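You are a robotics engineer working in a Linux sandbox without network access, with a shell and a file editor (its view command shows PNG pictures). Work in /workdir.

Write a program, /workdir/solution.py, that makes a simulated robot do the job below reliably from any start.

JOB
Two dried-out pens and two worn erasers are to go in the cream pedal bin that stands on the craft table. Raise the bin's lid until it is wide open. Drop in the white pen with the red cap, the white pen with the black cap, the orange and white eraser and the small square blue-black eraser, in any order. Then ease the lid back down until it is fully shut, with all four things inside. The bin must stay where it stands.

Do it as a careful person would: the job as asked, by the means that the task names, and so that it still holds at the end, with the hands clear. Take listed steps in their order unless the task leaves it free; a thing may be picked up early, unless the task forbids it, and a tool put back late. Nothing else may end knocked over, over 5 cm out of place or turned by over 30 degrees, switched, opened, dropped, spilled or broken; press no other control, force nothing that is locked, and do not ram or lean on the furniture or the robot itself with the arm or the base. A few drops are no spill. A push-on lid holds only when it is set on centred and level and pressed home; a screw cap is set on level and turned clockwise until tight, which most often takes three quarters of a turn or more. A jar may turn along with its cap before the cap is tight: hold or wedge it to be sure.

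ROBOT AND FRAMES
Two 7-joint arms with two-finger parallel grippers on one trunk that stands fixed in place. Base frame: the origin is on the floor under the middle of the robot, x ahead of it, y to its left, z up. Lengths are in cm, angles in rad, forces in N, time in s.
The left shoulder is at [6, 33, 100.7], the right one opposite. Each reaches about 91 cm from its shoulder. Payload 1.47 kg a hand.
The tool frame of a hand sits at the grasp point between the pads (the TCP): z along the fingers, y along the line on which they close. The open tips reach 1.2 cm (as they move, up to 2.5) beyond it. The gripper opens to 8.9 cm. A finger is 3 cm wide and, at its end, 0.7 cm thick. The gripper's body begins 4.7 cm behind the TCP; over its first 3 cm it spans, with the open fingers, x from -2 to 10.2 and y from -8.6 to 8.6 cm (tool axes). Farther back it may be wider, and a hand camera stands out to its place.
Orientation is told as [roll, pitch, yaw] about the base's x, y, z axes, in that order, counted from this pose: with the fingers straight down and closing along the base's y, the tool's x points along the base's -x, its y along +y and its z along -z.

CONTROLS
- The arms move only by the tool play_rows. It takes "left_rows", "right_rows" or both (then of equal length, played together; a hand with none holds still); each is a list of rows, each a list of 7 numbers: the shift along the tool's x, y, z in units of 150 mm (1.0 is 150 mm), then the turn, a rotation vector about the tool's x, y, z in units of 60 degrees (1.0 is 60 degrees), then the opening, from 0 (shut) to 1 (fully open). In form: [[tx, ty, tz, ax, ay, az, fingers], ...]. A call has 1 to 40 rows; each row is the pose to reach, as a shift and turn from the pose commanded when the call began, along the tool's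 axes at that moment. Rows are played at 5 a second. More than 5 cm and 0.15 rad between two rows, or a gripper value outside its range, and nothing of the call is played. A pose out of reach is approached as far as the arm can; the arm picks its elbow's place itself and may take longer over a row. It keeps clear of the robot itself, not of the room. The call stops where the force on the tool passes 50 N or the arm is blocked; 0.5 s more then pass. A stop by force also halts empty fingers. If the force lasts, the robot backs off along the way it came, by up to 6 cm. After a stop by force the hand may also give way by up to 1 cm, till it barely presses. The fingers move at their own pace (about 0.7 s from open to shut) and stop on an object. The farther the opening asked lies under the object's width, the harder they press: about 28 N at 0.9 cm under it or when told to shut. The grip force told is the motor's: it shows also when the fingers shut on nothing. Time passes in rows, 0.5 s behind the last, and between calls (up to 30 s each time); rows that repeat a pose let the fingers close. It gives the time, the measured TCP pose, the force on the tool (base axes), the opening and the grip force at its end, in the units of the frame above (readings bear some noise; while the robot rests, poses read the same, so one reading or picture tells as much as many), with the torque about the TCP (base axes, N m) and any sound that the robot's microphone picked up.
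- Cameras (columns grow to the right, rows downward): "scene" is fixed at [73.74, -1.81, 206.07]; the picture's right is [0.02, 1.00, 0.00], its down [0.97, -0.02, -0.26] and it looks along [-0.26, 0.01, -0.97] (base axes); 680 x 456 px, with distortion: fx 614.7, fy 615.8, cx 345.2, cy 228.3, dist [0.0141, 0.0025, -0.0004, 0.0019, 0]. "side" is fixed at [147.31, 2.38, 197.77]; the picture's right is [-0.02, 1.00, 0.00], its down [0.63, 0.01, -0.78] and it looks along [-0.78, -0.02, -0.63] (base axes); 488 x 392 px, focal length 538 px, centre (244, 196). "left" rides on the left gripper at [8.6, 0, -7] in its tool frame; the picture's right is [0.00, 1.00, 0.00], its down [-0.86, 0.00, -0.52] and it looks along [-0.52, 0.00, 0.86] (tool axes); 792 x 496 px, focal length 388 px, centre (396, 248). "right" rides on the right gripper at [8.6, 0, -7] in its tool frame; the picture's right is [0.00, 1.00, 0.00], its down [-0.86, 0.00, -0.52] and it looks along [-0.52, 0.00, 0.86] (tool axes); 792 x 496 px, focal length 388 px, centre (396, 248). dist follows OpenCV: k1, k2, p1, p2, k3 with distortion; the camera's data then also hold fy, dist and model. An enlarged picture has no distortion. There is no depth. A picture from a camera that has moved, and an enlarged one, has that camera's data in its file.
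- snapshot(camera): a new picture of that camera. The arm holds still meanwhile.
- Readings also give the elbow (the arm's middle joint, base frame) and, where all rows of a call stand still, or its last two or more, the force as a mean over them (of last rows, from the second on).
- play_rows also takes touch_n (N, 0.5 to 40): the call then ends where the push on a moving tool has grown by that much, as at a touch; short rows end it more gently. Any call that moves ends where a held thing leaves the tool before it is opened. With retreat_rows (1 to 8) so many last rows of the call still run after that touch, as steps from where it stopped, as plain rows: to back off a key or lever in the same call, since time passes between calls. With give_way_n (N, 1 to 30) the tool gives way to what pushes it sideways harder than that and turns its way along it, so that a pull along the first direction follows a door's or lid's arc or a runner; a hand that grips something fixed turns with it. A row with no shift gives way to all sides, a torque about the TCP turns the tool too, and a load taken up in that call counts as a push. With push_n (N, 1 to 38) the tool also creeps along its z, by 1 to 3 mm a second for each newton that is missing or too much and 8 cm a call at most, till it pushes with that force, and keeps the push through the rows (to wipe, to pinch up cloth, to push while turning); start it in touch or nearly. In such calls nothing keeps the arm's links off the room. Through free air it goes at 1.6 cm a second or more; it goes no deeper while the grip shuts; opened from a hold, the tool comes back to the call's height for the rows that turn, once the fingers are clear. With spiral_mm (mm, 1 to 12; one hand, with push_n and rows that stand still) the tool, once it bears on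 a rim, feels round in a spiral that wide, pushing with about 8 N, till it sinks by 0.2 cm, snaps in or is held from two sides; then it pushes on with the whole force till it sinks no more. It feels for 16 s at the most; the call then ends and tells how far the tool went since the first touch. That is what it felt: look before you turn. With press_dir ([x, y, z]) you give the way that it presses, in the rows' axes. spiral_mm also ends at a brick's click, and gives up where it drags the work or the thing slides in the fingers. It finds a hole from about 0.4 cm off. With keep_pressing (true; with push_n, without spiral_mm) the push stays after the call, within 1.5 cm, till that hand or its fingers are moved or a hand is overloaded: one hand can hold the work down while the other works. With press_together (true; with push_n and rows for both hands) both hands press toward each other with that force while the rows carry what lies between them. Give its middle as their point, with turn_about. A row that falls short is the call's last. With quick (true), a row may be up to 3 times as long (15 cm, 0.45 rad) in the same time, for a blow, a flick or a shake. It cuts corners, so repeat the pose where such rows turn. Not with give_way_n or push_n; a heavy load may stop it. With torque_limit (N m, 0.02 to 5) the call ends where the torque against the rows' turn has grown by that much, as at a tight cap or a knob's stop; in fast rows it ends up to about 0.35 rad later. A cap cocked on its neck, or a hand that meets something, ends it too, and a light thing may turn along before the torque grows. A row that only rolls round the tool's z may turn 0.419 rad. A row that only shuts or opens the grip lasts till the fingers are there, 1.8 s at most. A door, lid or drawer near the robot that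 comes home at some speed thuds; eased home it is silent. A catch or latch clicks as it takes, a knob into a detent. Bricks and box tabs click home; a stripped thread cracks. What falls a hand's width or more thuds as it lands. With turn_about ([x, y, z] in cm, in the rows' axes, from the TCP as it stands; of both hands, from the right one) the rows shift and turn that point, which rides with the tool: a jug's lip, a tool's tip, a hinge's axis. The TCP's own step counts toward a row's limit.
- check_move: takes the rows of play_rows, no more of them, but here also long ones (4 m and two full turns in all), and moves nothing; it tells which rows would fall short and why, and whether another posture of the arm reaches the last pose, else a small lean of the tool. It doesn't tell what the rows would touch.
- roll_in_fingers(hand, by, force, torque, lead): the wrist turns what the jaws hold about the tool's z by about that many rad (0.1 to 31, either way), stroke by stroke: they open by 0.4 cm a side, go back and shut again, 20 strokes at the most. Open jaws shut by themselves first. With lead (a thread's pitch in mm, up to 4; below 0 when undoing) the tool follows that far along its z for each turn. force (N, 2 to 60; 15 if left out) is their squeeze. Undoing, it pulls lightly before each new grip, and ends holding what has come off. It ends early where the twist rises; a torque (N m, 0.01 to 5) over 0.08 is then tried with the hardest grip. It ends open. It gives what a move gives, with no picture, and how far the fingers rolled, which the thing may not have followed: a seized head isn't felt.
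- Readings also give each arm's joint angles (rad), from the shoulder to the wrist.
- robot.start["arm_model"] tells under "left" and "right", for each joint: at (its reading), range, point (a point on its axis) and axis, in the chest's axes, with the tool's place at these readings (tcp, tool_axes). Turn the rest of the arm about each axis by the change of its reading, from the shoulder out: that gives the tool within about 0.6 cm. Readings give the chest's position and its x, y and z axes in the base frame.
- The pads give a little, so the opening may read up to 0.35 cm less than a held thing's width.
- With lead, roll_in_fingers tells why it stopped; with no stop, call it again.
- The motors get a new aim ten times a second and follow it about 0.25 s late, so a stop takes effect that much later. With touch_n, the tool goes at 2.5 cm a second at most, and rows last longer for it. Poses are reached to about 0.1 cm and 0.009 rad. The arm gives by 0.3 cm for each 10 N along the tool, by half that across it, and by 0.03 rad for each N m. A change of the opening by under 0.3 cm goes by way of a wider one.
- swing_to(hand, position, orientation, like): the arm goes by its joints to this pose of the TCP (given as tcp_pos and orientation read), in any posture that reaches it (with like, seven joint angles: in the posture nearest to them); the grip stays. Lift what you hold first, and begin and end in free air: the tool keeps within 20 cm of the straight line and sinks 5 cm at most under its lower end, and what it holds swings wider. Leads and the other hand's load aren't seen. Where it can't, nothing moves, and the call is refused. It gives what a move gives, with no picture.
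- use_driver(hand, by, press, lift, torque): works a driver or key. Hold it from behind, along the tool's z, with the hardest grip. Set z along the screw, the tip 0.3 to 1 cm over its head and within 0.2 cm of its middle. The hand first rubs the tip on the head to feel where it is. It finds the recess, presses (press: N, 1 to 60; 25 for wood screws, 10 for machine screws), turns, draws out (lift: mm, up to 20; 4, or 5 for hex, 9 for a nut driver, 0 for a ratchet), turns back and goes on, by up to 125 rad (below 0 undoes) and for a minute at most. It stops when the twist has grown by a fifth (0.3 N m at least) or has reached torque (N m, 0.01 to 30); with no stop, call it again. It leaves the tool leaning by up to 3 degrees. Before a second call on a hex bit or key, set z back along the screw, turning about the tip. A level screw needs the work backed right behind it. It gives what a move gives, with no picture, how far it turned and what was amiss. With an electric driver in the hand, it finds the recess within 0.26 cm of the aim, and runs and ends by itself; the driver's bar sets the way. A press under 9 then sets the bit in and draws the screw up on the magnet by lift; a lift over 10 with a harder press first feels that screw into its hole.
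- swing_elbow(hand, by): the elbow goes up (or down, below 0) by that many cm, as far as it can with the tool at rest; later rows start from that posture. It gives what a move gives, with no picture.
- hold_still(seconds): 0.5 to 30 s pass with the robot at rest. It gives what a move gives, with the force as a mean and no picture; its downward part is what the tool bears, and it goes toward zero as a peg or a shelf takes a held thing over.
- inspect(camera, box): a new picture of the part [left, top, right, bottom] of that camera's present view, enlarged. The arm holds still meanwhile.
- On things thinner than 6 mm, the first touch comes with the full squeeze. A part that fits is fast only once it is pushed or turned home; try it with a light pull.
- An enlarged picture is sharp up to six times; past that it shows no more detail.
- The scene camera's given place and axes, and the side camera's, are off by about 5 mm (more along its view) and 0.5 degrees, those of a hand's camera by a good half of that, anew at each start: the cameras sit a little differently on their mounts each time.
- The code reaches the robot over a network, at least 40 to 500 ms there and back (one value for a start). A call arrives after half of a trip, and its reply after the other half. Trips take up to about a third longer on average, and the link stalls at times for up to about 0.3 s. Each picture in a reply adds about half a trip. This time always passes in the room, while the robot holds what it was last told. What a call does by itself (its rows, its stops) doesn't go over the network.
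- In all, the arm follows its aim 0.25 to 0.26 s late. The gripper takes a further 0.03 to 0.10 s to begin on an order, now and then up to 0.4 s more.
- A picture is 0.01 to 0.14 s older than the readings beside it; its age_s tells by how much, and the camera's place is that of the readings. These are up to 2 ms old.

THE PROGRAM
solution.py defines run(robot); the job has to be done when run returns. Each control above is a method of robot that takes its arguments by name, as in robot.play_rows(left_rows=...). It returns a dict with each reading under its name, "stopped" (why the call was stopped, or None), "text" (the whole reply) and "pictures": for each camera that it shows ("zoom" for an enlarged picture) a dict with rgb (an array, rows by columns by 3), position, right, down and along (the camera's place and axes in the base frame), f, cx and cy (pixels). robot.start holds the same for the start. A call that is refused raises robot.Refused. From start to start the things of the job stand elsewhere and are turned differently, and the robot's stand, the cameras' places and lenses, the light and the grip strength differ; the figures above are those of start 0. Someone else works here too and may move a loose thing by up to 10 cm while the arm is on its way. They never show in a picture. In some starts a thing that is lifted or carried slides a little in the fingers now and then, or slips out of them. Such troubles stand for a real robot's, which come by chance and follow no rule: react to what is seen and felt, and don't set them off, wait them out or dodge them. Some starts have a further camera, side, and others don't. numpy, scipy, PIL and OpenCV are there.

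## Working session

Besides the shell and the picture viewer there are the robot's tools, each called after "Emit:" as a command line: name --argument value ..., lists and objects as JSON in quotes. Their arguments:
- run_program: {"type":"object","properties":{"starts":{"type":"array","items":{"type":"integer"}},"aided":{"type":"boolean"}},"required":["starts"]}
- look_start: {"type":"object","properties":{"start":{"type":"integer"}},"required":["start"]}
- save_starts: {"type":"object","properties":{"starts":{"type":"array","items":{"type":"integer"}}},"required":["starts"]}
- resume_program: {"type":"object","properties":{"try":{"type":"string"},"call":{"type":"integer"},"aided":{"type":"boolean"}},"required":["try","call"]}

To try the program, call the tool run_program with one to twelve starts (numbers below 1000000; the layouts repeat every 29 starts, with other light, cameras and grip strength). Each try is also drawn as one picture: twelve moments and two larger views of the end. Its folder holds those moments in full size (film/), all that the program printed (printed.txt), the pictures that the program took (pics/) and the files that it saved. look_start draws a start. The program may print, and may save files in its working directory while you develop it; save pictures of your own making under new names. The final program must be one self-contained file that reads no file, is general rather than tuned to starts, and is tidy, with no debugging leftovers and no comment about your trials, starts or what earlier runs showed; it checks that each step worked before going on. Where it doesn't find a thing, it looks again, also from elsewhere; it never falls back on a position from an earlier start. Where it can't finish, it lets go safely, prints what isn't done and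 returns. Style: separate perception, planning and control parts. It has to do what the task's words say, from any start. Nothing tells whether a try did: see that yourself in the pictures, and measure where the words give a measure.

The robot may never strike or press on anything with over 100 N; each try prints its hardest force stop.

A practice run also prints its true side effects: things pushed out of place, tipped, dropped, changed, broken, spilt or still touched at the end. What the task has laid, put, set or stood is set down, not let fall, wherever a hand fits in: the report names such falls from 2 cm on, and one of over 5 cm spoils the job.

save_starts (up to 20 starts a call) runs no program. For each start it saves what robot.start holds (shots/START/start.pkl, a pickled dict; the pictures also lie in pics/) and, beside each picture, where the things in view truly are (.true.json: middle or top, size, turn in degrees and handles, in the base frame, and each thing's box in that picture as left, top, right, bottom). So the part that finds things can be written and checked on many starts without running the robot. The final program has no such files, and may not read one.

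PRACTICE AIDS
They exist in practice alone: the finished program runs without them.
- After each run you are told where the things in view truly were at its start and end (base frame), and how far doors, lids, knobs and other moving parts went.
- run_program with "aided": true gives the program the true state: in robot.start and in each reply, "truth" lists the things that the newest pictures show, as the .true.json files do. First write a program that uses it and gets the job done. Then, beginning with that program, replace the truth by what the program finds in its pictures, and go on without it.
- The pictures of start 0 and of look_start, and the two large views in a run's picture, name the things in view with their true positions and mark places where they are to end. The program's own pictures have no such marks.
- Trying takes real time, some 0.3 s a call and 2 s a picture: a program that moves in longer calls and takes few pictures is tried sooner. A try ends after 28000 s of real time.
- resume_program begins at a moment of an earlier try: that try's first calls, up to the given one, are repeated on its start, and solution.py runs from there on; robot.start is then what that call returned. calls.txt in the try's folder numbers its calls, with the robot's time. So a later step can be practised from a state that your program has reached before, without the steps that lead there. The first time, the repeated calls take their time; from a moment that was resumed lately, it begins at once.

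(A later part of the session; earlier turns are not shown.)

```bash
cd /workdir; cat dev/old/src_v5/d_plan.py
```

```text
SAFE_Z = TABLE_Z + 17.0   # over all that stands on the table, except the bin
TABLE_FRONT = 22.0        # the table begins no nearer than this
SIDE_LIMIT = 72.0         # the arms stay this near to the robot's middle, clear of the walls
MAST = np.array([-8.0, 0.0])
MAST_HEAD = np.array([-7.0, 0.0, 154.0])
RANGE_MARGIN = 0.12
TRAVEL_CLEARANCE = 2.5


def corner_distance(*excess):
    """Signed distance to a body, from how far a point lies outside each pair of its faces."""
    outside = np.sqrt(sum(np.maximum(e, 0) ** 2 for e in excess))
    return outside + np.minimum(np.maximum.reduce(excess), 0)


def box_distance(points, low, high):
    return corner_distance(*(np.maximum(a - points[..., i], points[..., i] - b)
                             for i, (a, b) in enumerate(zip(low, high))))


def bin_distance(bin_, points):
    """Distance to the bin's wall, pedal, lid and tab."""
    local = (points - bin_.foot) @ bin_.axes
    radius = np.hypot(local[..., 0], local[..., 1])
    wall = corner_distance(np.abs(radius - BIN_RADIUS + 0.6) - 0.6, points[..., 2] - RIM_Z)
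    pedal = box_distance(local, (BIN_RADIUS - 1, -PEDAL_HALF_WIDTH, 0),
                         (PEDAL_END, PEDAL_HALF_WIDTH, PEDAL_Z - TABLE_Z))
    local = (points - bin_.hinge) @ bin_.lid_axes() - [BIN_RADIUS, 0, 0]
    beyond, height = np.hypot(local[..., 0], local[..., 1]) - BIN_RADIUS, local[..., 2]
    lid = np.maximum(corner_distance(beyond, np.abs(height - LID_HEIGHT / 2) - LID_HEIGHT / 2),
                     (beyond + height - 1.5) / np.sqrt(2))
    tab = box_distance(local, (BIN_RADIUS - 1, -TAB_HALF_WIDTH, -0.1), (TAB_END, TAB_HALF_WIDTH, 0.5))
    return np.minimum.reduce([wall, pedal, lid, tab])


def sphere_gaps(centres, radii, others, other_radii):
    """Gaps (N, S, T) between the spheres (N, S, 3) and the spheres (T, 3) or (N, T, 3)."""
    squares = ((centres ** 2).sum(-1)[..., None] + (others ** 2).sum(-1)[..., None, :]
               - 2 * centres @ np.swapaxes(others, -1, -2))
    return np.sqrt(np.maximum(squares, 0)) - radii[:, None] - other_radii


@dataclass(frozen=True)
class Space:
    """What one arm has to keep clear of, and the shape of its hand meanwhile."""
    arm: Arm
    bin: Bin
    other_arm: np.ndarray         # as from Arm.hull
    hand: np.ndarray              # as from hand_spheres
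    hand_floor: float = SAFE_Z    # the hand stays above this height

    def clearance(self, q):
        """Least gap to anything, for each posture."""
        centres, radii = self.arm.spheres(q, self.hand)
        link = np.r_[self.arm.link, np.full(len(self.hand), 6)]
        own = [sphere_gaps(centres[:, far], radii[far], centres[:, near], radii[near]).min((1, 2))
               for far, near in ((link >= 4, link <= 1), (link == 6, (link == 2) | (link == 3)))]
        centres, radii, link = centres[:, link > 0], radii[link > 0], link[link > 0]
        floor = np.select([link == 6, link == 5], [self.hand_floor, min(SAFE_Z, self.hand_floor + 14)], SAFE_Z)
        gaps = np.minimum.reduce([
            bin_distance(self.bin, centres),
            corner_distance(TABLE_FRONT - centres[..., 0], centres[..., 2] - floor) + TRAVEL_CLEARANCE,
            centres[..., 2] - np.minimum(floor, TABLE_Z + 6.0) + TRAVEL_CLEARANCE,
            SIDE_LIMIT - np.abs(centres[..., 1]) + TRAVEL_CLEARANCE,
            np.linalg.norm(centres[..., :2] - MAST, axis=-1) - 5.0,
            np.linalg.norm(centres - MAST_HEAD, axis=-1) - 12.0]) - radii
        other = sphere_gaps(centres, radii, self.other_arm[:, :3], self.other_arm[:, 3]).min((1, 2), initial=np.inf) - 1.0
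        return np.minimum.reduce([gaps.min(1), other, own[0] + 0.5, own[1] + 1.5])


def posture_cost(arm, q, now):
    """Prefers little joint motion, and postures with the elbow high and room left in every joint."""
    weights = np.array([1.0, 1.5, 1.0, 1.0, 0.7, 0.7, 0.4])
    return (np.linalg.norm((q - now) * weights, axis=-1) + 6 * np.maximum(0, 0.45 - arm.range_left(q))
            + 0.1 * np.maximum(0, arm.elbow(q)[1] - 4.0))


def postures_for(arm, now, positions, axes, rng, tries):
    """Postures that reach the poses, from varied first guesses, and the index of each one's pose."""
    index = np.repeat(np.arange(len(positions)), tries)
    spread = np.tile(np.linspace(0.0, 1.4, tries), len(positions))[:, None]
    guesses = np.where(rng.random((len(index), 1)) < 0.5, now, arm.rest)
    guesses = guesses + spread * rng.normal(size=guesses.shape)
    guesses[:, 6] = rng.uniform(-2.5, 2.5, len(index))
    margin = RANGE_MARGIN + 0.1
    guesses = np.clip(guesses, arm.low + margin, arm.high - margin)
    q, reached = arm.solve(guesses, positions[index], axes[index], steps=30, margin=margin)
    return q[reached], index[reached]


def track(arm, q, positions, axes):
    """One step of a row move as the arm would make it; also whether it goes well."""
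    after, reached = arm.solve(q, positions, axes, steps=4)
    return after, reached & (np.abs(after - q).max(1) < 0.35) & (arm.range_left(after) > RANGE_MARGIN)


def joint_line(start, goal, step=0.04):
    count = int(np.abs(goal - start).max() / step) + 2
    return np.linspace(start, goal, count)


def plan_travel(space, start, goal, rng, keep=None):
    """Closely spaced postures on a clear way from start to goal, or None. `keep` vets postures too."""
    corners = plan_corners(space, start, goal, rng, keep)
    return corners and list(np.vstack([joint_line(a, b)[1:] for a, b in zip(corners, corners[1:])]))


def plan_corners(space, start, goal, rng, keep):
    """Corners of a clear path by the joints, found by growing a random tree from either end."""
    arm, ends = space.arm, np.array([start, goal])
    gap_at_ends, agility_at_ends = space.clearance(ends), arm.agility(ends)

    def free(a, b):
        line = joint_line(a, b)
        from_ends = np.linalg.norm(line[:, None] - ends, axis=-1)
        gap = np.minimum(TRAVEL_CLEARANCE, (gap_at_ends - 0.3 + 2.0 * from_ends).min(1))
        agility = np.minimum(0.05, (0.7 * agility_at_ends + 0.02 * from_ends).min(1))
        return ((arm.agility(line) >= agility).all() and (space.clearance(line) >= gap).all()
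                and (keep is None or keep(line).all()))

    if free(start, goal):
        return [start, goal]
    trees = [([start], [None]), ([goal], [None])]
    for attempt in range(900):
        (nodes, parents), (far_nodes, far_parents) = trees[attempt % 2], trees[1 - attempt % 2]
        aim = start + rng.random() * (goal - start) + rng.normal(size=7) * (0.3 + attempt / 600)
        aim = np.clip(aim, arm.low + RANGE_MARGIN, arm.high - RANGE_MARGIN)
        near = int(np.linalg.norm(np.array(nodes) - aim, axis=1).argmin())
        step = aim - nodes[near]
        new = nodes[near] + step * min(1.0, rng.uniform(0.2, 1.0) / np.linalg.norm(step))
        if not free(nodes[near], new):
            continue
        nodes.append(new)
        parents.append(near)
        meet = int(np.linalg.norm(np.array(far_nodes) - new, axis=1).argmin())
        if free(new, far_nodes[meet]):
            path = branch(nodes, parents, len(nodes) - 1)[::-1] + branch(far_nodes, far_parents, meet)
            return shorten(path if attempt % 2 == 0 else path[::-1], free, rng)
    return None


def branch(nodes, parents, index):
    """The nodes from this one back to the tree's root."""
    path = []
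    while index is not None:
        path.append(nodes[index])
        index = parents[index]
    return path


def shorten(path, free, rng):
    """Drops needless corners and draws the others toward the straight way."""
    for _ in range(40):
        if len(path) == 2:
            break
        i = rng.integers(1, len(path) - 1)
        before, after = path[i - 1], path[i + 1]
        drawn = path[i] + rng.uniform(0.2, 0.7) * ((before + after) / 2 - path[i]) * (rng.random(7) < 0.6)
        if free(before, after):
            del path[i]
        elif free(before, drawn) and free(drawn, after):
            path[i] = drawn
    return path


def bent_pose(space, q):
    """A tool pose close by in which a stretched arm is bent again, and clear of things."""
    arm, (position, axes) = space.arm, space.arm.pose(q)
    places = position + 2.0 * np.array(list(product((-1, 0, 1), repeat=3)))
    bent, reached = arm.solve(np.tile(q + 0.5 * np.eye(7)[3], (len(places), 1)), places, axes)
    merit = np.minimum(arm.agility(bent) / 0.07, space.clearance(bent) / 2.0)
    return places[np.where(reached, merit, -np.inf).argmax()], axes[0]


def stretch_by_rows(space, q, path):
    """How many postures of the path the arm can follow by its tool poses alone.

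    The arm places its elbow itself, so it strays from the path and has to be set right at times."""
    arm, path, followed = space.arm, np.array(path), []
    for position, axes in zip(*arm.pose(path)):
        q, _ = arm.solve(q, position, axes, steps=4)
        followed.append(q[0])
    followed = np.array(followed)
    sound = ((arm.apart(followed, path) < 7.0) & (np.abs(followed - path).max(1) < 0.8)
             & (arm.range_left(followed) > np.minimum(RANGE_MARGIN, arm.range_left(path)) - 0.06)
             & (space.clearance(followed) > np.minimum(1.5, space.clearance(path) - 0.8)))
    return len(path) if sound.all() else int(sound.argmin())


# ---- The lid ---------------------------------------------------------------------------
# The fingers are set loosely round the tab, as a fork: they guide the lid but cannot drag the
# bin. A fork's shape is (azimuth, slant): how far round from the tab's front the hand comes,
# with the side as its sign, and how far it points out of the lid's plane.

FORK_PLAY = 0.9           # of the tab between the fingers
FORK_SPARE = 1.5          # more opening while the fingers come and go
FORK_BITE = 2.2           # how far the fingers reach past the tab's side edge
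FORK_LID_GAP = 0.7        # between the fingers and the lid's edge
FORK_BACK_OFF = 7.0       # from the tab, where the hand comes and goes
FORK_PINCH = -0.4         # in place of the play, where the tab must not rattle
CREEP_FROM, CREEP_TO = np.radians([4.0, -0.1])     # the last of the lid's way down, which it goes very slowly
LID_STATIONS = ([(LID_OPEN, FORK_BACK_OFF), (LID_OPEN, FORK_BACK_OFF / 2)]
                + [(angle, 0.0) for angle in np.linspace(LID_OPEN, 0, 19)]
                + [(0.0, FORK_BACK_OFF / 2), (0.0, FORK_BACK_OFF)])
NO_WAY = 100.0


def usable_shapes(shapes, side):
    """The nearest shapes from this side in which both fingers have a good hold of the tab."""
    azimuth = np.clip(shapes[:, 0] * side, np.radians(25), np.radians(118))
    most = np.interp(azimuth, np.radians([50, 70, 85]), np.radians([0, 15, 42]))
    return np.column_stack([azimuth * side, np.clip(shapes[:, 1], -most, most)])


def fork_opening(slant, play=FORK_PLAY):
    return (FORK_BITE * np.tan(np.abs(slant)) + TAB_THICKNESS + play) / np.cos(slant)


def fork_poses(bin_, shapes, angle, back=0.0):
    """Tool poses of forks (N, 2) round the tab at this angle of the lid, or drawn `back` from it."""
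    azimuth, slant = np.atleast_2d(shapes).T
    side, opening = np.sign(azimuth)[:, None], fork_opening(slant)
    level = -heading(azimuth)
    outward = side * heading(azimuth - np.pi / 2)
    z = level * np.cos(slant)[:, None] + UP * np.sin(slant)[:, None]
    lead = (opening / 2 * np.sin(np.abs(slant)))[:, None]
    tips = lead * level + np.column_stack([0 * slant, (TAB_HALF_WIDTH - FORK_BITE) * np.sin(azimuth),
                                           TAB_RISE + FORK_BITE / 2 * np.tan(slant)])
    ahead = lead + FINGER_THICKNESS * np.sin(np.abs(slant))[:, None]
    inner_edge = ((tips + ahead * level - FINGER_HALF_WIDTH * outward)[:, None]
                  - np.linspace(0, 8, 17)[:, None] * level[:, None])
    clear = np.sqrt((BIN_RADIUS + FORK_LID_GAP) ** 2 - inner_edge[..., 1] ** 2)
    tips[:, 0] += (clear - inner_edge[..., 0]).max(1) + BIN_RADIUS + 0.2 * back
    lid = bin_.lid_axes(angle)
    positions = bin_.hinge + (tips - (tip_reach(opening)[:, None] + back) * z) @ lid.T
    return positions, lid @ np.stack([outward, np.cross(z, outward), z], -1)


@dataclass(frozen=True)
class LidPlan:
    cost: float
    hand: str
    shut_shape: np.ndarray
    open_shape: np.ndarray
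    posture: np.ndarray   # beside the tab, before the fingers go round it

    def shape(self, angle):
        return self.shut_shape + np.clip(angle / LID_OPEN, 0, 1) * (self.open_shape - self.shut_shape)

    def pose(self, bin_, angle, back=0.0):
        positions, axes = fork_poses(bin_, self.shape(angle), angle, back)
        return positions[0], axes[0]

    def opening(self, angle, play=FORK_PLAY):
        return float(fork_opening(self.shape(angle)[1], play))


def rate_lid_ways(space, now, raising, at_top, shut_shapes, open_shapes):
    """Follows each way down the arc. Gives its cost and the posture that it begins in."""
    arm, hand = space.arm, hand_spheres(3.0, fingers=False)
    q, alive = at_top.copy(), np.arange(len(at_top))
    cost, worst = np.zeros(len(q)), np.full((len(q), 3), np.inf)
    for passed, (angle, back) in enumerate(LID_STATIONS):
        shapes = shut_shapes[alive] + angle / LID_OPEN * (open_shapes[alive] - shut_shapes[alive])
        here, good = track(arm, q[alive], *fork_poses(space.bin, shapes, angle, back))
        gap = replace(space, bin=replace(space.bin, lid=angle), hand=hand).clearance(here)
        q[alive] = here
        worst[alive] = np.minimum(worst[alive], np.column_stack([gap, arm.range_left(here), arm.agility(here)]))
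        good &= (worst[alive, 0] > 0.4) & (worst[alive, 2] > 0.025)
        cost[alive[~good]] = NO_WAY + 3 * (len(LID_STATIONS) - passed)
        alive = alive[good]
        if not len(alive):
            break
    first = q if raising else at_top
    cost += (0.3 * posture_cost(arm, first, now) + 5 * shut_shapes[:, 1] ** 2 + 4 * open_shapes[:, 1] ** 2
             + np.abs(open_shapes - shut_shapes).sum(1) + np.maximum(0, [1.3, 0.4, 0.07] - worst) @ [4, 10, 60])
    return cost, first


def plan_lid(space, now, raising, rng):
    """Ways for this arm to guide the lid through its whole arc, the best first.

    Random ways are rated, and the best ones are varied and rated again for a few rounds."""
    arm, plans = space.arm, []

    def random_shapes(side):
        return usable_shapes(rng.normal([1.55, 0.0], [0.45, 0.4], (len(side), 2))
                             * np.column_stack([side, np.ones(len(side))]), side)

    shapes = random_shapes(np.repeat([-1, 1], 200))
    q, index = postures_for(arm, now, *fork_poses(space.bin, shapes, *LID_STATIONS[0]), rng, tries=5)
    if not len(q):
        return []
    draws = rng.integers(len(q), size=1200)
    q, open_shapes = q[draws], shapes[index[draws]]
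    shut_shapes = random_shapes(np.sign(open_shapes[:, 0]))
    for _ in range(7):
        cost, first = rate_lid_ways(space, now, raising, q, shut_shapes, open_shapes)
        order = np.argsort(cost)[:40]
        plans += [LidPlan(cost[i], arm.hand, shut_shapes[i], open_shapes[i], first[i])
                  for i in order if cost[i] < NO_WAY]
        if cost.min() < 1.5:
            break
        parents = np.repeat(order, 8)
        spread = np.tile(np.linspace(0, 1, 8), len(order))[:, None]
        side = np.sign(open_shapes[parents, 0])
        shut_shapes = usable_shapes(shut_shapes[parents] + 0.25 * spread * rng.normal(size=(len(side), 2)), side)
        open_shapes = usable_shapes(open_shapes[parents] + 0.12 * spread * rng.normal(size=(len(side), 2)), side)
        q, _ = arm.solve(q[parents] + 0.35 * spread * rng.normal(size=(len(side), 7)),
                         *fork_poses(space.bin, open_shapes, *LID_STATIONS[0]), steps=15, margin=RANGE_MARGIN + 0.1)
    return sorted(plans, key=lambda plan: plan.cost)


def lid_way_is_clear(space, q, plan, raising):
    """Whether the arm can follow the plan from the posture that it has really come to."""
    arm, hand = space.arm, hand_spheres(3.0, fingers=False)
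    for angle, back in LID_STATIONS[::-1] if raising else LID_STATIONS:
        q, reached = arm.solve(q, *plan.pose(space.bin, angle, back), steps=6)
        gap = replace(space, bin=replace(space.bin, lid=angle), hand=hand).clearance(q)
        if not (reached & (gap > 0.0) & (arm.range_left(q) > 0.04)).all():
            return False
    return True
```

```bash
cd /workdir; cat dev/old/src_v5/e_plan2.py dev/old/src_v5/f_ctl.py
```

```text
# ---- Picking and dropping --------------------------------------------------------------

GRASP_SPARE = 2.4         # the fingers come down this much wider than the thing
TIP_HEIGHT = 0.15         # of the lowest finger corner over the table
LOOK_BACK = 9.0           # from the grasp, where the hand takes its last look
FEEL_BACK = 6.0           # from the grasp, where the hand begins to feel its way
DROP_BACK = 9.0           # from the drop, where the hand comes and goes
PAD = np.array(list(product(np.linspace(-1.4, 1.4, 15), (0.0,), np.linspace(-2.0, 0.0, 11))))    # from its tip


class Grasp:
    """A way to take a thing, told relative to the thing so that it can follow a new sighting.

    The fingers close across the thing, turned by so many `quarter` turns. `shape` holds five shares,
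    from -1 to 1, of the most that they stand askew, pitch, leave the middle, roll and come down narrower."""

    def __init__(self, kind, quarter, shape):
        self.kind, self.quarter, self.shape = kind, quarter, shape
        width, depth = (kind.length, kind.width) if quarter % 2 else (max(kind.width, kind.height), kind.length)
        self.skew, pitch, off = shape[:3] * [0.5 if kind.is_block else 0.7, 0.85, max(0.9, depth / 3)]
        cos, sin = np.cos(self.skew), np.abs(np.sin(self.skew))
        self.thinnest = kind.length if quarter % 2 else min(kind.width, kind.height)
        self.span = min((width + 2 * FINGER_HALF_WIDTH * sin) / cos, width * cos + depth * sin)
        self.opening = min(FULL_OPENING, round(2 * (self.span + GRASP_SPARE - abs(shape[4]))) / 2)
        roll = shape[3] * (0.25 if kind.is_pen else 0.4) / (self.span + 1.9)      # both tips stay low on the thing
        self.axes = turn(UP * (quarter * np.pi / 2 + self.skew)) @ FINGERS_DOWN @ turn([0, pitch, 0]) @ turn([roll, 0, 0])
        self.grip_point = off * heading(quarter * np.pi / 2)
        self.shift = self.grip_point + self._over_grip_point(max(width - 0.3, 1.8))
        self.entry_back = (SAFE_Z - TABLE_Z + 1.0) / -self.axes[2, 2]     # from here the hand is over everything
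        oddness = np.abs(shape) @ [1.0, 0.3, 0.6, 0.7, 0.5]
        self.cost = 0.3 * max(0, self.thinnest - kind.width) + 3 * pitch ** 2 + 3 * oddness * (1 + oddness)

    def _over_grip_point(self, shut):
        """Where the TCP stands, so that the tips pass just over the table and the pads' low part meets the thing."""
        drops = [np.abs(self.axes[2]) @ [FINGER_HALF_WIDTH, opening / 2 + FINGER_THICKNESS, tip_reach(opening)]
                 for opening in (shut, self.opening)]
        height = TIP_HEIGHT + max(drops)
        pad = (PAD + [0, 0, tip_reach(shut)]) @ self.axes.T
        touch = pad[pad[:, 2] <= max(0.8 * self.kind.height - height, pad[:, 2].min())].mean(0)
        return np.array([-touch[0], -touch[1], height])

    def varied(self, spread, rng):
        change = spread * rng.normal(size=5) * (rng.random(5) < 0.5)
        return Grasp(self.kind, self.quarter, np.clip(self.shape + change, -1, 1))

    def holds(self, opening):
        """Whether the fingers stand as far apart as they do on the thing, flat or on its edge."""
        return self.thinnest - 0.6 < opening < self.span + 0.6

    def pose(self, thing, back=0.0):
        spin = turn(UP * thing.yaw)
        return [thing.x, thing.y, TABLE_Z] + spin @ (self.shift - back * self.axes[:, 2]), spin @ self.axes

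    def gripped(self, thing):
        """The thing's spheres once the fingers have turned it square to themselves."""
        x, y, _ = thing.middle + (turn(UP * thing.yaw) - turn(UP * (thing.yaw + self.skew))) @ self.grip_point
        return replace(thing, x=x, y=y, yaw=thing.yaw + self.skew).spheres()

    def load(self, thing):
        """The gripped thing's spheres in the tool's axes."""
        (position, axes), spheres = self.pose(thing), self.gripped(thing)
        return np.column_stack([(spheres[:, :3] - position) @ axes, spheres[:, 3]])


def random_grasps(kind, count, rng):
    """Mostly plain grasps; along the thing too, where the fingers open that far."""
    quarters = rng.choice([0, 2] if kind.is_pen else [0, 1, 2, 3], count)
    shapes = rng.uniform(-1, 1, (count, 5)) * (rng.random((count, 5)) < [0.3, 0.75, 0.3, 0.3, 0.1])
    return [Grasp(kind, quarter, shape) for quarter, shape in zip(quarters, shapes)]


def entry_poses(grasps, thing):
    return [np.array(part) for part in zip(*(grasp.pose(thing, grasp.entry_back) for grasp in grasps))]


def clutter_cost(grasp, thing):
    """How much the low parts of the hand, and the thing as it is turned, would stand over other things."""
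    position, axes = grasp.pose(thing)
    hand = hand_spheres(grasp.opening)
    spheres = np.vstack([np.column_stack([position + hand[:, :3] @ axes.T, hand[:, 3]]),
                         grasp.gripped(thing) * [1, 1, 1, 0.3]])
    beside = np.linalg.norm(spheres[:, None, :2] - thing.clutter, axis=-1).min(1, initial=np.inf) - spheres[:, 3]
    weight = np.interp(spheres[:, 2] - spheres[:, 3] - TABLE_Z, [1.5, 3.0, 6.0, 10.0], [12.0, 5.0, 2.0, 0.0])
    return float((weight * np.clip(1.0 - beside, 0, 1.5)).max())


def rate_approach(space, q, grasps, thing, backs):
    """Follows the grasps through these distances (steps, N) from the thing. Over NO_WAY where that fails."""
    arm = space.arm
    positions, axes = (np.array(part) for part in zip(*(grasp.pose(thing) for grasp in grasps)))
    openings, loads = np.array([grasp.opening for grasp in grasps]), np.array([grasp.gripped(thing) for grasp in grasps])
    load_gap = min(0.5 + thing.kind.width / 2, bin_distance(space.bin, thing.spheres()[:, :3]).min() - 0.1)
    worst, sound = np.full((len(q), 3), np.inf), np.ones(len(q), bool)
    for back in backs:
        shifts = -np.reshape(back, (-1, 1)) * axes[:, :, 2]
        q, good = track(arm, q, positions + shifts, axes)
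        gap = np.empty(len(q))
        for opening in set(openings):
            low = replace(space, hand=hand_spheres(opening), hand_floor=TABLE_Z - 1.0)
            gap[openings == opening] = low.clearance(q[openings == opening])
        worst = np.minimum(worst, np.column_stack([gap, arm.range_left(q), arm.agility(q)]))
        sound &= good & (bin_distance(space.bin, loads[..., :3] + shifts[:, None]).min(1) > load_gap)
    cost = np.maximum(0, [2.0, 0.35, 0.08] - worst) @ [4, 10, 60]
    return cost + NO_WAY * (2 * ~sound + (worst[:, 0] < 0.5) + (worst[:, 2] < 0.025))


def grasp_still_fits(space, q, grasp, planned, seen, back):
    """Whether a grasp that was planned for one sighting does for a newer one, from `back` on down."""
    return (seen.distance(planned) < 3.0 and abs(seen.yaw - planned.yaw) < 0.35
            and clutter_cost(grasp, seen) < clutter_cost(grasp, planned) + 5.0
            and rate_approach(space, q[None], [grasp], seen, np.linspace(back, 0, 7))[0] < NO_WAY)


@dataclass(frozen=True)
class DropPlan:
    cost: float
    entry: np.ndarray     # TCP over the bin
    position: np.ndarray  # TCP in the bin's mouth
    axes: np.ndarray
    posture: np.ndarray   # at the entry


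def plan_drop(space, now, load, rng):
    """Ways for this arm to hold its load well inside the bin's mouth, the best first."""
    count, arm, bin_ = 700, space.arm, space.bin
    toward = np.arctan2(*(bin_.foot - arm.points[0])[1::-1]) + rng.normal(0, 0.7, count)
    lean = rng.uniform(0, 1.25, count)
    axes = (turn(heading(toward - np.pi / 2) * lean[:, None]) @ FINGERS_DOWN
            @ turn(UP * rng.uniform(-np.pi, np.pi, (count, 1))))
    height = rng.uniform(-7, 0, count) + 6 * np.maximum(0, lean - 0.6)
    middles = bin_.foot + UP * (RIM_Z - TABLE_Z + height[:, None]) + heading(bin_.yaw) * rng.uniform(0, 2.5, (count, 1))
    positions = middles - axes @ load[:, :3].mean(0)
    entries = positions + DROP_BACK * unit(UP - axes[:, :, 2])
    side_by_side = np.flatnonzero(np.abs(axes[:, 2, 1]) < 0.5)     # else the load may stay on the lower finger
    q, index = postures_for(arm, now, entries[side_by_side], axes[side_by_side], rng, tries=3)
    if not len(q):
        return []
    index, at_entry, worst, sound = side_by_side[index], q, np.full((len(q), 3), np.inf), np.ones(len(q), bool)
    for share in np.linspace(0, 1, 4):
        q, good = track(arm, q, entries[index] + share * (positions - entries)[index], axes[index])
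        worst = np.minimum(worst, np.column_stack([space.clearance(q), arm.range_left(q), arm.agility(q)]))
        sound &= good
    cost = (0.6 * posture_cost(arm, at_entry, now) + 0.15 * (height[index] + 7) + lean[index] ** 2
            + np.maximum(0, [3.0, 0.3, 0.05] - worst) @ [1.5, 10, 60])
    cost[~sound | (worst[:, 0] < 1.2) | (worst[:, 2] < 0.025)] = np.inf
    return [DropPlan(cost[i], entries[index[i]], positions[index[i]], axes[index[i]], at_entry[i])
            for i in np.argsort(cost)[:4] if np.isfinite(cost[i])]


@dataclass(frozen=True)
class PickPlan:
    cost: float
    hand: str
    grasp: Grasp
    posture: np.ndarray   # at the entry, over the thing
    drops: list


def rate_grasps(space, now, q, grasps, thing, tried):
    """The cost of each grasp from its posture at the entry. Tool axes like those in `tried` cost more."""
    axes = entry_poses(grasps, thing)[1]
    backs = np.linspace(1, 0, 7)[:, None] * [grasp.entry_back for grasp in grasps]
    own = {grasp: grasp.cost + clutter_cost(grasp, thing) for grasp in set(grasps)}
    again = sum(3.0 * (np.linalg.norm(turn_vector(axes @ old.T), axis=1) < 0.3) for old in tried)
    return (rate_approach(space, q, grasps, thing, backs) + [own[grasp] for grasp in grasps] + again
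            + 0.5 * posture_cost(space.arm, q, now))


def plan_pick(space, now, thing, tried, rng):
    """Ways for this arm to take the thing and bring it into the bin, the best first.

    Random grasps are rated, and the best ones are varied and rated again for a few rounds."""
    arm, grasps, rated = space.arm, random_grasps(thing.kind, 400, rng), []
    q, index = postures_for(arm, now, *entry_poses(grasps, thing), rng, tries=3)
    for _ in range(7 if len(q) else 0):
        grasps = [grasps[i] for i in index]
        cost = rate_grasps(space, now, q, grasps, thing, tried)
        order = np.argsort(cost)[:30]
        rated += [(cost[i], grasps[i], q[i]) for i in order if cost[i] < NO_WAY]
        if cost.min() < 2.0:
            break
        parents, spreads = np.repeat(order, 8), np.tile(np.linspace(0, 1, 8), len(order))
        grasps = [grasps[i].varied(0.35 * spread, rng) for i, spread in zip(parents, spreads)]
        q, reached = arm.solve(q[parents] + 0.2 * spreads[:, None] * rng.normal(size=(len(parents), 7)),
                               *entry_poses(grasps, thing), steps=15, margin=RANGE_MARGIN + 0.1)
        q, index = q[reached], np.flatnonzero(reached)
    plans, chosen = [], []
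    for cost, grasp, posture in sorted(rated, key=lambda entry: entry[0]):
        if len(plans) < 2 and len(chosen) < 6 and all(np.abs(posture - other).max() > 0.5 for other in chosen):
            chosen.append(posture)
            load = grasp.load(thing)
            drops = plan_drop(replace(space, hand=hand_spheres(grasp.opening, load)), posture, load, rng)
            plans += [PickPlan(cost + drops[0].cost, arm.hand, grasp, posture, drops)] if drops else []
    return plans


def over_table(arm, start, goal, front):
    """A test for postures on the way between these two: the hand doesn't swing out beyond the table."""
    ends = arm.pose([start, goal])[0]

    def test(q):
        tcp = arm.pose(q)[0]
        return ((tcp[:, 0] > min(front + 7.0, ends[:, 0].min() - 2.0))
                & (np.abs(tcp[:, 1]) < np.abs(ends[:, 1]).max() + 12.0))
    return test


# ---- Looking and parking ---------------------------------------------------------------

@dataclass(frozen=True)
class LookPlan:
    cost: float
    hand: str
    posture: np.ndarray


def plan_look(space, now, target, distance, around, rng):
    """Postures in which the hand's camera faces the target past its fingers, steeply if it can.

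    `around` is the direction from the target in which the camera should stand."""
    count, arm = 300, space.arm
    off, steep = rng.normal(0, 0.9, count), rng.uniform(0.6, 1.5, count)
    sights = -heading(around + off) * np.cos(steep)[:, None] - UP * np.sin(steep)[:, None]
    places = target - sights * distance * rng.uniform(0.85, 1.15, (count, 1))
    in_tool = tool_axes(turn([0, 0.12, 0]) @ HAND_CAMERA_ALONG, np.array([1.0, 0, 0]))
    axes = np.array([tool_axes(sight, rng.normal(size=3)) @ in_tool.T for sight in sights])
    q, index = postures_for(arm, now, places - axes @ HAND_CAMERA_PLACE, axes, rng, tries=2)
    if not len(q):
        return []
    on_line = places[index, None] + np.linspace(0.15, 0.9, 6)[:, None] * (target - places[index])[:, None]
    unseen = sphere_gaps(on_line, np.full(6, 3.0), *arm.spheres(q, NO_SPHERES)).min((1, 2)) < 0
    unseen |= bin_distance(space.bin, on_line).min(1) < 0.3
    cost = 0.5 * posture_cost(arm, q, now) + 1.5 * off[index] ** 2 + 10 * np.maximum(0, 1.2 - steep[index]) ** 2
    cost[unseen | (space.clearance(q) < 4.0) | (arm.agility(q) < 0.06)] = np.inf
    return [LookPlan(cost[i], arm.hand, q[i]) for i in np.argsort(cost)[:4] if np.isfinite(cost[i])]


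def survey_places(bin_, near):
    """Places to look at, round the bin and farther out on the table, those nearest to `near` first."""
    places = np.vstack([bin_.foot + 21.0 * ROUND[::8], grid([45.0, 72.0], [-46.0, 46.0], TABLE_Z).reshape(-1, 3)])
    return list(places[np.argsort(np.linalg.norm(places - near, axis=1))])


def parking_posture(arm, bin_):
    """The rest posture, turned outward till it is well clear of the open lid."""
    postures = arm.turned_out([0.35, 0.6, 0.85])
    gaps = Space(arm, replace(bin_, lid=LID_OPEN), NO_SPHERES, hand_spheres(FULL_OPENING)).clearance(postures)
    return postures[int(np.minimum(gaps, 5.0).argmax())]


# ======================================================================================
# Control: moving the arms, and the steps of the job
# ======================================================================================

ROW_SHIFT, ROW_TURN = 15.0, np.radians(60.0)
MOST_ROWS = 40
EMPTY_GRIP = 0.6          # fingers that shut farther than this hold nothing


class Driver:
    """Moves the arms to poses in the base frame and keeps the latest readings."""

    def __init__(self, robot):
        self.robot = robot
        self.readings = dict(robot.start)
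        self.arms = {hand: Arm(robot.start, hand) for hand in HANDS}
        self.aim = {hand: self.pose(hand) for hand in HANDS}
        self.asked_opening = dict.fromkeys(HANDS, FULL_OPENING)
        self.thuds = 0
        pictures = robot.start["pictures"]
        self.fixed_cameras = [camera for camera in ("side", "scene") if camera in pictures]
        self.camera_errors = {hand: camera_error(View(pictures[hand], NO_SPHERES), *self.pose(hand)) for hand in HANDS}
        self.first_views = [self._view(camera, pictures[camera]) for camera in (*self.fixed_cameras, *HANDS)]

    def pose(self, hand):
        axes = Rotation.from_euler("xyz", self.readings[hand + "_orientation"]).as_matrix() @ FINGERS_DOWN
        return np.array(self.readings[hand + "_tcp_pos"]), axes

    def joints(self, hand):
        return np.array(self.readings[hand + "_joint angles"])

    def opening(self, hand):
        return self.readings[hand + "_gripper_width"]

    def hull(self, hand):
        return self.arms[hand].hull(self.joints(hand), self.opening(hand))

    def _view(self, camera, picture):
        view = View(picture, np.vstack([self.hull(hand) for hand in HANDS]))
        if camera in HANDS:
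            view.position += self.pose(camera)[1] @ self.camera_errors[camera]
        return view

    def look(self, camera):
        return self._view(camera, self.robot.snapshot(camera=camera)["pictures"][camera])

    def _arrived(self, hand, reply, position, axes):
        """Takes in a move's reply, and tells whether the tool is where it was sent."""
        self.readings.update(reply)
        self.thuds += "thud" in reply["text"]
        now = self.pose(hand)
        arrived = (not reply["stopped"] and np.linalg.norm(now[0] - position) < 0.5
                   and np.linalg.norm(turn_vector(now[1].T @ axes)) < 0.035)
        self.aim[hand] = (position, axes) if arrived else now
        return arrived

    def play(self, hand, poses, openings=None, touch=None):
        """Plays one row for each pose. False where the move was stopped or fell short."""
        openings = np.broadcast_to(self.asked_opening[hand] if openings is None else openings, len(poses))
        options = {} if touch is None else {"touch_n": touch}
        for first in range(0, len(poses), MOST_ROWS):
            part = list(zip(poses, openings))[first:first + MOST_ROWS]
            origin, frame = self.aim[hand]
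            rows = [[*((position - origin) @ frame / ROW_SHIFT), *(turn_vector(frame.T @ axes) / ROW_TURN),
                     np.clip(opening / FULL_OPENING, 0, 1)] for (position, axes), opening in part]
            try:
                reply = self.robot.play_rows(**{hand + "_rows": np.array(rows).tolist()}, **options)
            except self.robot.Refused:
                return False
            self.asked_opening[hand] = part[-1][1]
            if not self._arrived(hand, reply, *part[-1][0]):
                return False
        return True

    def line(self, hand, position, axes, step=2.5, touch=None):
        """A straight move that starts and ends gently."""
        origin, frame = self.aim[hand]
        spin = turn_vector(frame.T @ axes)
        count = int(1.6 * max(np.linalg.norm(position - origin) / step, np.linalg.norm(spin) / 0.12)) + 1
        shares = (1 - np.cos(np.linspace(0, np.pi, count + 1)[1:])) / 2
        return self.play(hand, [(origin + s * (position - origin), frame @ turn(s * spin)) for s in shares], touch=touch)

    def grip(self, hand, opening, rows=2):
        return self.play(hand, [self.aim[hand]] * rows, opening)

    def glide(self, hand, postures):
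        """Leads the tool through the poses of these closely spaced postures, starting and ending gently."""
        arm, postures = self.arms[hand], np.vstack([self.joints(hand), postures])
        positions, axes = arm.pose(postures)
        rows = np.maximum(np.linalg.norm(np.diff(positions, axis=0), axis=1) / 4.0,
                          np.linalg.norm(turn_vector(axes[1:] @ axes[:-1].transpose(0, 2, 1)), axis=1) / 0.125)
        marks = np.r_[0, np.cumsum(rows + 0.05)]
        count = int(marks[-1]) + 3
        speeds = np.minimum(1.0, 0.35 * np.minimum(np.arange(count) + 1, count - np.arange(count)))
        stops = marks[-1] * np.cumsum(speeds) / speeds.sum()
        stations = np.column_stack([np.interp(stops, marks, joint) for joint in postures.T])
        return self.play(hand, list(zip(*arm.pose(stations))))

    def set_elbow(self, hand, posture):
        """Takes the arm toward this posture while the tool stays in place."""
        arm, aim = self.arms[hand], self.aim[hand]
        if np.abs(self.joints(hand) - posture).max() < 0.07:
            return
        heights, droops = arm.elbow([self.joints(hand), posture])
        try:
            if droops.max() > 2.0 and abs(heights[1] - heights[0]) > 0.8:
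                reply = self.robot.swing_elbow(hand=hand, by=float(heights[1] - heights[0]))
            else:
                reply = self.robot.swing_to(hand=hand, position=self.readings[hand + "_tcp_pos"],
                                            orientation=self.readings[hand + "_orientation"], like=posture.tolist())
                aim = self.pose(hand)
        except self.robot.Refused:
            return
        self._arrived(hand, reply, *aim)
```

```bash
cd /workdir; cat dev/old/src_v5/g_job.py; cat dev/trace.py
```

```text
def other_hand(hand):
    return HANDS[1 - HANDS.index(hand)]


class Pilot:
    """Takes one arm at a time from place to place by clear ways, while the other is parked."""

    def __init__(self, driver, bin_):
        self.driver, self.bin = driver, bin_
        self.loads = dict.fromkeys(HANDS)
        self.rng = np.random.default_rng(0)

    def space(self, hand):
        driver = self.driver
        return Space(driver.arms[hand], self.bin, driver.hull(other_hand(hand)),
                     hand_spheres(driver.opening(hand), self.loads[hand]))

    def plans(self, planner, *arguments):
        """The planner's best plans for either arm."""
        plans = []
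        for hand in HANDS:
            other = self.driver.arms[other_hand(hand)]
            space = replace(self.space(hand), other_arm=other.hull(parking_posture(other, self.bin), FULL_OPENING))
            plans += planner(space, self.driver.joints(hand), *arguments, self.rng)[:3]
        return sorted(plans, key=lambda plan: plan.cost)[:4]

    def has_lost_load(self, hand):
        return self.loads[hand] is not None and self.driver.opening(hand) < EMPTY_GRIP

    def travel(self, hand, goal, keep=None):
        """Takes the arm to this posture. False where there is no way, or the move was stopped."""
        driver = self.driver
        for _ in range(4):
            space = self.space(hand)
            if space.arm.agility(driver.joints(hand))[0] < 0.03:
                driver.line(hand, *bent_pose(space, driver.joints(hand)), touch=6)
            path = plan_travel(space, driver.joints(hand), goal, self.rng, keep)
            if path is None:
                return False
            while path:
                count = stretch_by_rows(space, driver.joints(hand), path)
                if not count:
                    break
                arrived = driver.glide(hand, path[:count])
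                if arrived:
                    driver.set_elbow(hand, path[count - 1])
                if driver.readings["stopped"] or self.has_lost_load(hand):
                    return False
                if not arrived:
                    break
                path = path[count:]
            if not path and space.arm.apart(driver.joints(hand), goal) < 4.5:
                return True
        return False

    def park(self, *hands):
        for hand in hands:
            arm = self.driver.arms[hand]
            goal = parking_posture(arm, self.bin)
            parked = arm.apart(self.driver.joints(hand), goal) < 4.5 or self.travel(hand, goal)
            if not (parked or self.travel(hand, arm.turned_out([0.6])[0]) or self.travel(hand, goal)):
                raise Trouble(f"the {hand} arm finds no way aside")

    def reach(self, plan, opening=None):
        """Takes the plan's arm to its posture. The fingers close before the way, and open after it."""
        driver, hand = self.driver, plan.hand
        self.park(other_hand(hand))
        if opening is not None and opening < driver.opening(hand):
            driver.grip(hand, opening)
        if not self.travel(hand, plan.posture):
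            return False
        return opening is None or opening == driver.asked_opening[hand] or driver.grip(hand, opening)

    def look_at(self, target, distance, around):
        """A hand's view of the target, or None."""
        plan = next(filter(self.reach, self.plans(plan_look, target, distance, around)), None)
        return plan and self.driver.look(plan.hand)

    def look_from_afar(self):
        self.park(*HANDS)
        return [self.driver.look(camera) for camera in self.driver.fixed_cameras]

    def look_from_above(self):
        self.park(*HANDS)
        return self.driver.look("scene")


def find_bin(driver):
    """The shut bin, and the views that show it. Where the first ones don't, the arms make way for more."""
    views = driver.first_views
    for angle in (0.4, 0.8, None):
        bin_ = spot_bin(views, 0.0)
        if bin_:
            return measure_bin(views, bin_)[0], views
        if angle is None:
            raise Trouble("the bin was not found")
        for hand in HANDS:
            driver.glide(hand, joint_line(driver.joints(hand), driver.arms[hand].turned_out([angle])[0]))
        views = [driver.look(camera) for camera in (*driver.fixed_cameras, *HANDS)]


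class LidWork:
    """Measures how the bin stands, and raises and shuts its lid by the tab."""

    def __init__(self, pilot):
        self.pilot, self.driver = pilot, pilot.driver
        self.as_left = None   # the view from above after the lid was last moved

    def measure(self, views):
        """Adds close looks to these views till they leave no doubt where the tab is."""
        pilot, views, looked_toward, lead = self.pilot, list(views), [], 0.0
        for side in (-0.8, 0.8, 0.0, -1.6, 1.6, np.pi):
            bin_ = pilot.bin
            target = bin_.hinge + (bin_.axes @ [6.0, 0.0, 8.0] if bin_.lid else bin_.axes @ [21.0, 0.0, 5.0])
            view = pilot.look_at(target, 38.0 if bin_.lid else 28.0, bin_.yaw + side)
            if view:
                views.append(view)
                looked_toward.append(bin_.yaw)
                pilot.bin, lead = measure_bin(views, bin_)
            if lead > 0.8 and (np.abs(wrapped(np.array(looked_toward) - pilot.bin.yaw)) < 0.3).sum() >= 2:
                return
        if lead < 0.2:
            raise Trouble("the lid's tab was not found")

    def measure_anew(self):
        pilot = self.pilot
        views = pilot.look_from_afar()
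        pilot.bin = measure_bin(views, spot_bin(views, pilot.bin.lid) or pilot.bin)[0]
        self.measure(views)

    def set_to(self, goal):
        """Raises or shuts the lid, till a picture from above shows that it is there."""
        pilot = self.pilot
        for attempt in range(4):
            if attempt or (self.as_left and bin_has_moved(self.as_left, pilot.look_from_above(), pilot.bin)):
                self.measure_anew()
            self._guide(goal)
            self.as_left = pilot.look_from_above()
            angle = lid_angle(self.as_left, pilot.bin)
            pilot.bin = replace(pilot.bin, lid=LID_OPEN if angle else 0.0)
            if abs(angle - goal) < 0.25:
                return
        raise Trouble("the lid could not be " + ("raised" if goal else "shut"))

    def _guide(self, goal):
        """Sets the fingers round the tab and leads it along its arc; back again where it meets something."""
        pilot, driver, raising = self.pilot, self.driver, goal > 0
        angle = begin = LID_OPEN - goal
        plan = next((plan for plan in pilot.plans(plan_lid, raising)
                     if pilot.reach(plan, plan.opening(begin) + FORK_SPARE)
                     and lid_way_is_clear(pilot.space(plan.hand), driver.joints(plan.hand), plan, raising)), None)
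        if plan is None:
            return
        if driver.line(plan.hand, *plan.pose(pilot.bin, begin), touch=4):
            driver.grip(plan.hand, plan.opening(begin))
            angle = self._follow_arc(plan, begin, goal)
            if abs(angle - goal) > 0.05:
                angle = self._follow_arc(plan, angle, begin)
            driver.grip(plan.hand, plan.opening(angle) + FORK_SPARE)
        driver.line(plan.hand, *plan.pose(pilot.bin, angle, FORK_BACK_OFF), touch=8)
        pilot.bin = replace(pilot.bin, lid=LID_OPEN if angle > np.pi / 2 - 0.05 else 0.0)

    def _follow_arc(self, plan, begin, end):
        """Gives the angle that the fingers have come to. They ease the lid home with the tab pinched."""
        driver, bin_ = self.driver, self.pilot.bin
        shares, loose_end = np.linspace(0, 1, MOST_ROWS + 1)[1:], max(end, min(begin, CREEP_FROM))
        loose = begin + (loose_end - begin) * (1 - np.cos(np.pi * shares)) / 2
        stretches = [(angles, FORK_PLAY) for angles in np.split(loose, 8)]
        if loose_end > end:
            stretches += [([loose_end] * 2, FORK_PINCH), (loose_end + (CREEP_TO - loose_end) * shares, FORK_PINCH)]
        for angles, play in stretches:
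            poses = [plan.pose(bin_, angle) for angle in angles]
            if not driver.play(plan.hand, poses, [plan.opening(angle, play) for angle in angles], touch=12):
                angles, reached = np.linspace(begin, end, 95), driver.pose(plan.hand)[0]
                return min(angles, key=lambda angle: np.linalg.norm(plan.pose(bin_, angle)[0] - reached))
        return end


class Collector:
    """Finds the things on the table and drops them into the open bin."""

    def __init__(self, pilot):
        self.pilot, self.driver = pilot, pilot.driver
        self.front = table_front(self.driver.first_views, pilot.bin)
        self.sightings = Sightings()
        self.untouched = pilot.look_from_afar()
        self.lost, self.odds = set(), None      # names of things that were searched for, and where they may be
        for view in self.driver.first_views:
            self.sightings.take_in(TableMap(view, replace(pilot.bin, lid=0.0), self.front))

    def _map(self, view, near=None):
        if self.lost:
            return ClutterMap(view, self.pilot.bin, self.front, near, self.lost, self.odds)
        return TableMap(view, self.pilot.bin, self.front, near)

    def put_in(self, kind):
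        """Tries till the thing is heard or seen to be in the bin. False where it can't be found or taken.

        A thing that fell over the bin and is nowhere on the table lies in a hidden part of the bin."""
        pilot, sightings, tried, fell_over_bin = self.pilot, self.sightings, [], False
        before = pilot.look_from_above()
        for _ in range(8):
            thing = self._locate(kind) or (None if fell_over_bin else sightings.likely(kind))
            if thing is None:
                break
            fell_over_bin &= thing.score < PLAIN
            plans = pilot.plans(plan_pick, thing, tried)
            plan = next((plan for plan in plans if pilot.reach(plan, plan.grasp.opening)), None)
            if plan is None:
                continue
            tried.append(plan.grasp.pose(thing)[1])
            thing = self._grip(plan, thing)
            if thing is None:
                continue
            if self._carry(plan, thing) or bin_has_gained(before, pilot.look_from_above(), pilot.bin):
                sightings.note_gone(kind)
                return True
            fell_over_bin = np.linalg.norm(sightings.last_places[kind.name] - pilot.bin.foot) < BIN_RADIUS + 2.0
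        return fell_over_bin

    def _locate(self, kind):
        """A sure sighting of the thing. Where there is none, it looks from afar and then with the hands."""
        pilot, sightings = self.pilot, self.sightings
        if not sightings.sure(kind):
            views = pilot.look_from_afar()
            self.lost.add(kind.name)
            self.odds = change_odds(self.untouched, views, pilot.bin)
            for view in views:
                sightings.take_in(self._map(view))
        last_place = sightings.last_places.get(kind.name, pilot.bin.foot)
        places = [last_place, *(thing.middle for thing in sightings.of(kind)[:3]), *survey_places(pilot.bin, last_place)]
        for place in places:
            outward = place - pilot.bin.foot
            if not sightings.sure(kind) and np.linalg.norm(outward) > BIN_RADIUS:
                view = pilot.look_at(place, 36.0, np.arctan2(outward[1], outward[0]))
                if view:
                    sightings.take_in(self._map(view, place))
        return sightings.sure(kind)

    def _grip(self, plan, planned):
        """Goes down from the entry, looks twice on the way and grips. Gives the thing as gripped, or None."""
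        pilot, driver, hand, grasp, thing = self.pilot, self.driver, plan.hand, plan.grasp, planned
        for here, onward in ((grasp.entry_back, LOOK_BACK), (LOOK_BACK, FEEL_BACK)):
            table = self._map(driver.look(hand), thing.middle)
            partly_hidden = thing is not planned and table.shows(thing) < 0.9
            seen = self.sightings.confirm(planned, table) or (partly_hidden and thing)
            if not (seen and grasp_still_fits(pilot.space(hand), driver.joints(hand), grasp, planned, seen, here)):
                break
            thing = seen
            if not driver.line(hand, *grasp.pose(thing, onward), touch=6):
                break
        else:
            if self._feel_down(hand, grasp, thing):
                driver.grip(hand, 0.0, rows=3)
                if grasp.holds(driver.opening(hand)):
                    return thing
                driver.grip(hand, grasp.opening)
            self.sightings.forget(thing.kind)
        driver.line(hand, *grasp.pose(thing, grasp.entry_back))
        return None

    def _feel_down(self, hand, grasp, thing):
        """Lowers the fingers round the thing: to the table, or to whatever a lost thing has come to lie on."""
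        driver = self.driver
        driver.line(hand, *grasp.pose(thing), touch=6)
        short = np.linalg.norm(driver.pose(hand)[0] - grasp.pose(thing)[0])
        if short < 0.5:
            return True
        room = tip_reach(grasp.thinnest) - tip_reach(grasp.opening) + TIP_HEIGHT      # the tips swing forward as they shut
        return thing.kind.name in self.lost and short < 4.0 and driver.line(hand, *grasp.pose(thing, short + room))

    def _carry(self, plan, thing):
        """Lifts the thing and drops it in the bin's mouth. True where it was heard to land there."""
        pilot, driver, hand, grasp = self.pilot, self.driver, plan.hand, plan.grasp
        pilot.loads[hand] = grasp.load(thing)
        driver.line(hand, *grasp.pose(thing, grasp.entry_back))
        if pilot.has_lost_load(hand):
            self._note_fall(hand, thing)
            driver.line(hand, *grasp.pose(thing, grasp.entry_back))
            return False
        lifted = driver.joints(hand)
        for careful, drop in product((True, False), plan.drops):
            keep = over_table(driver.arms[hand], lifted, drop.posture, self.front) if careful else None
            if pilot.travel(hand, drop.posture, keep):
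                thuds = driver.thuds
                inside = driver.line(hand, drop.position, drop.axes, touch=6)
                if inside or pilot.has_lost_load(hand):
                    driver.grip(hand, grasp.opening, rows=5)
                    self._note_fall(hand, thing)
                driver.line(hand, drop.entry, drop.axes)
                if pilot.loads[hand] is None:
                    return inside and driver.thuds > thuds
            if pilot.has_lost_load(hand):
                self._note_fall(hand, thing)
                return False
        self._put_back(plan, thing, lifted)
        return False

    def _note_fall(self, hand, thing):
        self.pilot.loads[hand] = None
        self.sightings.note_fall(thing.kind, self.driver.pose(hand)[0])

    def _put_back(self, plan, thing, lifted):
        """Sets the thing down where it lay, or else straight under the hand."""
        pilot, driver, hand = self.pilot, self.driver, plan.hand
        returned = pilot.travel(hand, lifted)
        above, axes = driver.aim[hand]
        position = plan.grasp.pose(thing)[0] if returned else np.array([*above[:2], TABLE_Z])
        if not pilot.has_lost_load(hand):
            driver.line(hand, position, axes, touch=4)
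            driver.grip(hand, plan.grasp.opening)
        self._note_fall(hand, thing)
        driver.line(hand, above, axes)


def run(robot):
    driver, left_out, shut = Driver(robot), list(KINDS), False
    try:
        bin_, views = find_bin(driver)
        pilot = Pilot(driver, bin_)
        lid = LidWork(pilot)
        lid.measure(views)
        lid.set_to(LID_OPEN)
        collector = Collector(pilot)
        for kind in KINDS * 2:
            if kind in left_out and collector.put_in(kind):
                left_out.remove(kind)
        lid.set_to(0.0)
        shut = True
    except Trouble as trouble:
        print(f"Stopped with empty hands: {trouble}.")
    for kind in left_out:
        print(f"Not done: the {kind.name} is not in the bin.")
    if not shut:
        print("Not done: the lid has not been shut on the things.")
    elif not left_out:
        print("Done: all four things are in the bin and its lid is shut.")


# ---------------- development trace ----------------
import pickle, time, traceback
_D={'data':[],'t':0}
def _wrap(cls,name,after):
    f=getattr(cls,name)
    def g(self,*a,**k):
        r=f(self,*a,**k); after(self,r,*a,**k); return r
    setattr(cls,name,g)
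def _p(*a): print(*a,end=' ')
def _arr(s,r,hand,reply,position,axes):
    _D['t']=reply['t']
    if not r: _p('\n  NOTARR t=%.0f'%reply['t'],hand,str(reply['stopped']).split(': ')[-1][:22],(s.pose(hand)[0]-position).round(1),reply[hand+'_contact_force'],'w%.2f'%s.opening(hand))
    for w in ('thud','click','crack'):
        if w in reply['text']: _p('<%s>'%w)
    _D['keys']=list(reply)
_wrap(Driver,'_arrived',_arr)
def _vw(s,r,camera,picture):
    p=dict(picture); p['rgb']=cv2.imencode('.png',p['rgb'])[1]
    _D['data'].append((_D['t'],camera,p,{k:v for k,v in s.readings.items() if k.startswith(HANDS)},r.position,_D.get('bin')))
_wrap(Driver,'_view',_vw)
def _ms(s,r,views): b=s.pilot.bin; _D['bin']=(b.x,b.y,b.yaw,b.lid); _p('BIN %.2f %.2f yaw %.1f (+90: %.1f) n=%d'%(b.x,b.y,np.degrees(b.yaw),np.degrees(wrapped(b.yaw+np.pi/2)),len(_D['data'])))
_wrap(LidWork,'measure',_ms)
_wrap(LidWork,'_follow_arc',lambda s,r,plan,a,b:_p('\nARC',plan.hand,'c%.1f'%plan.cost,'%.0f>%.0f'%tuple(np.degrees([a,r])),'t=%.0f'%_D['t']))
def _st(s,r,goal): b=s.pilot.bin; _D['bin']=(b.x,b.y,b.yaw,b.lid)
_wrap(LidWork,'set_to',_st)
_wrap(LidWork,'measure_anew',lambda s,r: _p('ANEW'))
_wrap(Pilot,'travel',lambda s,r,hand,goal,keep=None: r or _p('NOTRAVEL',hand,keep is not None))
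_wrap(Pilot,'plans',lambda s,r,planner,*a: r or _p('NOPLAN',planner.__name__))
_wrap(Pilot,'look_at',lambda s,r,target,*a:_p('L(%.0f,%.0f)'%tuple(target[:2])+('' if r else 'X')))
_wrap(Pilot,'look_from_afar',lambda s,r:_p('AFAR'))
def _T(t): return t and '(%.1f %.1f %.0f s%.2f%s)'%(t.x,t.y,np.degrees(wrapped(t.yaw)),t.score,'' if t.kind in KINDS else ' EDGE')
_wrap(Collector,'_locate',lambda s,r,kind:_p('\n'+kind.name.replace('pen with the ','')[:6],'t=%.0f'%_D['t'],_T(r)))
_wrap(Sightings,'confirm',lambda s,r,thing,table:_p(_T(r) if not r or r.distance(thing)>1 or r.kind not in KINDS else '%.1f/s%.2f'%(r.distance(thing),r.score)))
_wrap(Collector,'_grip',lambda s,r,plan,t:_p(plan.hand[0],'c%.1f q%d[%s]'%(plan.cost,plan.grasp.quarter%2,','.join('%d'%x for x in plan.grasp.shape*9.99)),'w%.2f'%s.driver.opening(plan.hand) if r else 'NOGRIP'))
_wrap(Collector,'_carry',lambda s,r,plan,t: r or _p('NOTIN',s.sightings.last_places[t.kind.name].round(0)))
_lw=lid_way_is_clear
def lid_way_is_clear(*a):
    r=_lw(*a); r or _p('LIDWAY'); return r
_la=lid_angle
def lid_angle(*a):
    r=_la(*a); _p('seen %.0f'%np.degrees(r)); return r
_run=run
def run(robot):
    try: _run(robot)
    except Exception: traceback.print_exc(); print(traceback.format_exc())
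    pickle.dump(_D['data'],open('trace.pkl','wb')); print('cpu %.0f t %.0f'%(time.process_time(),_D['t']))

_bp=bent_pose
def bent_pose(*a):
    _p('BEND'); return _bp(*a)
_bg=bin_has_gained
def bin_has_gained(*a):
    r=_bg(*a); _p('GAINED' if r else 'notgained'); return r
```

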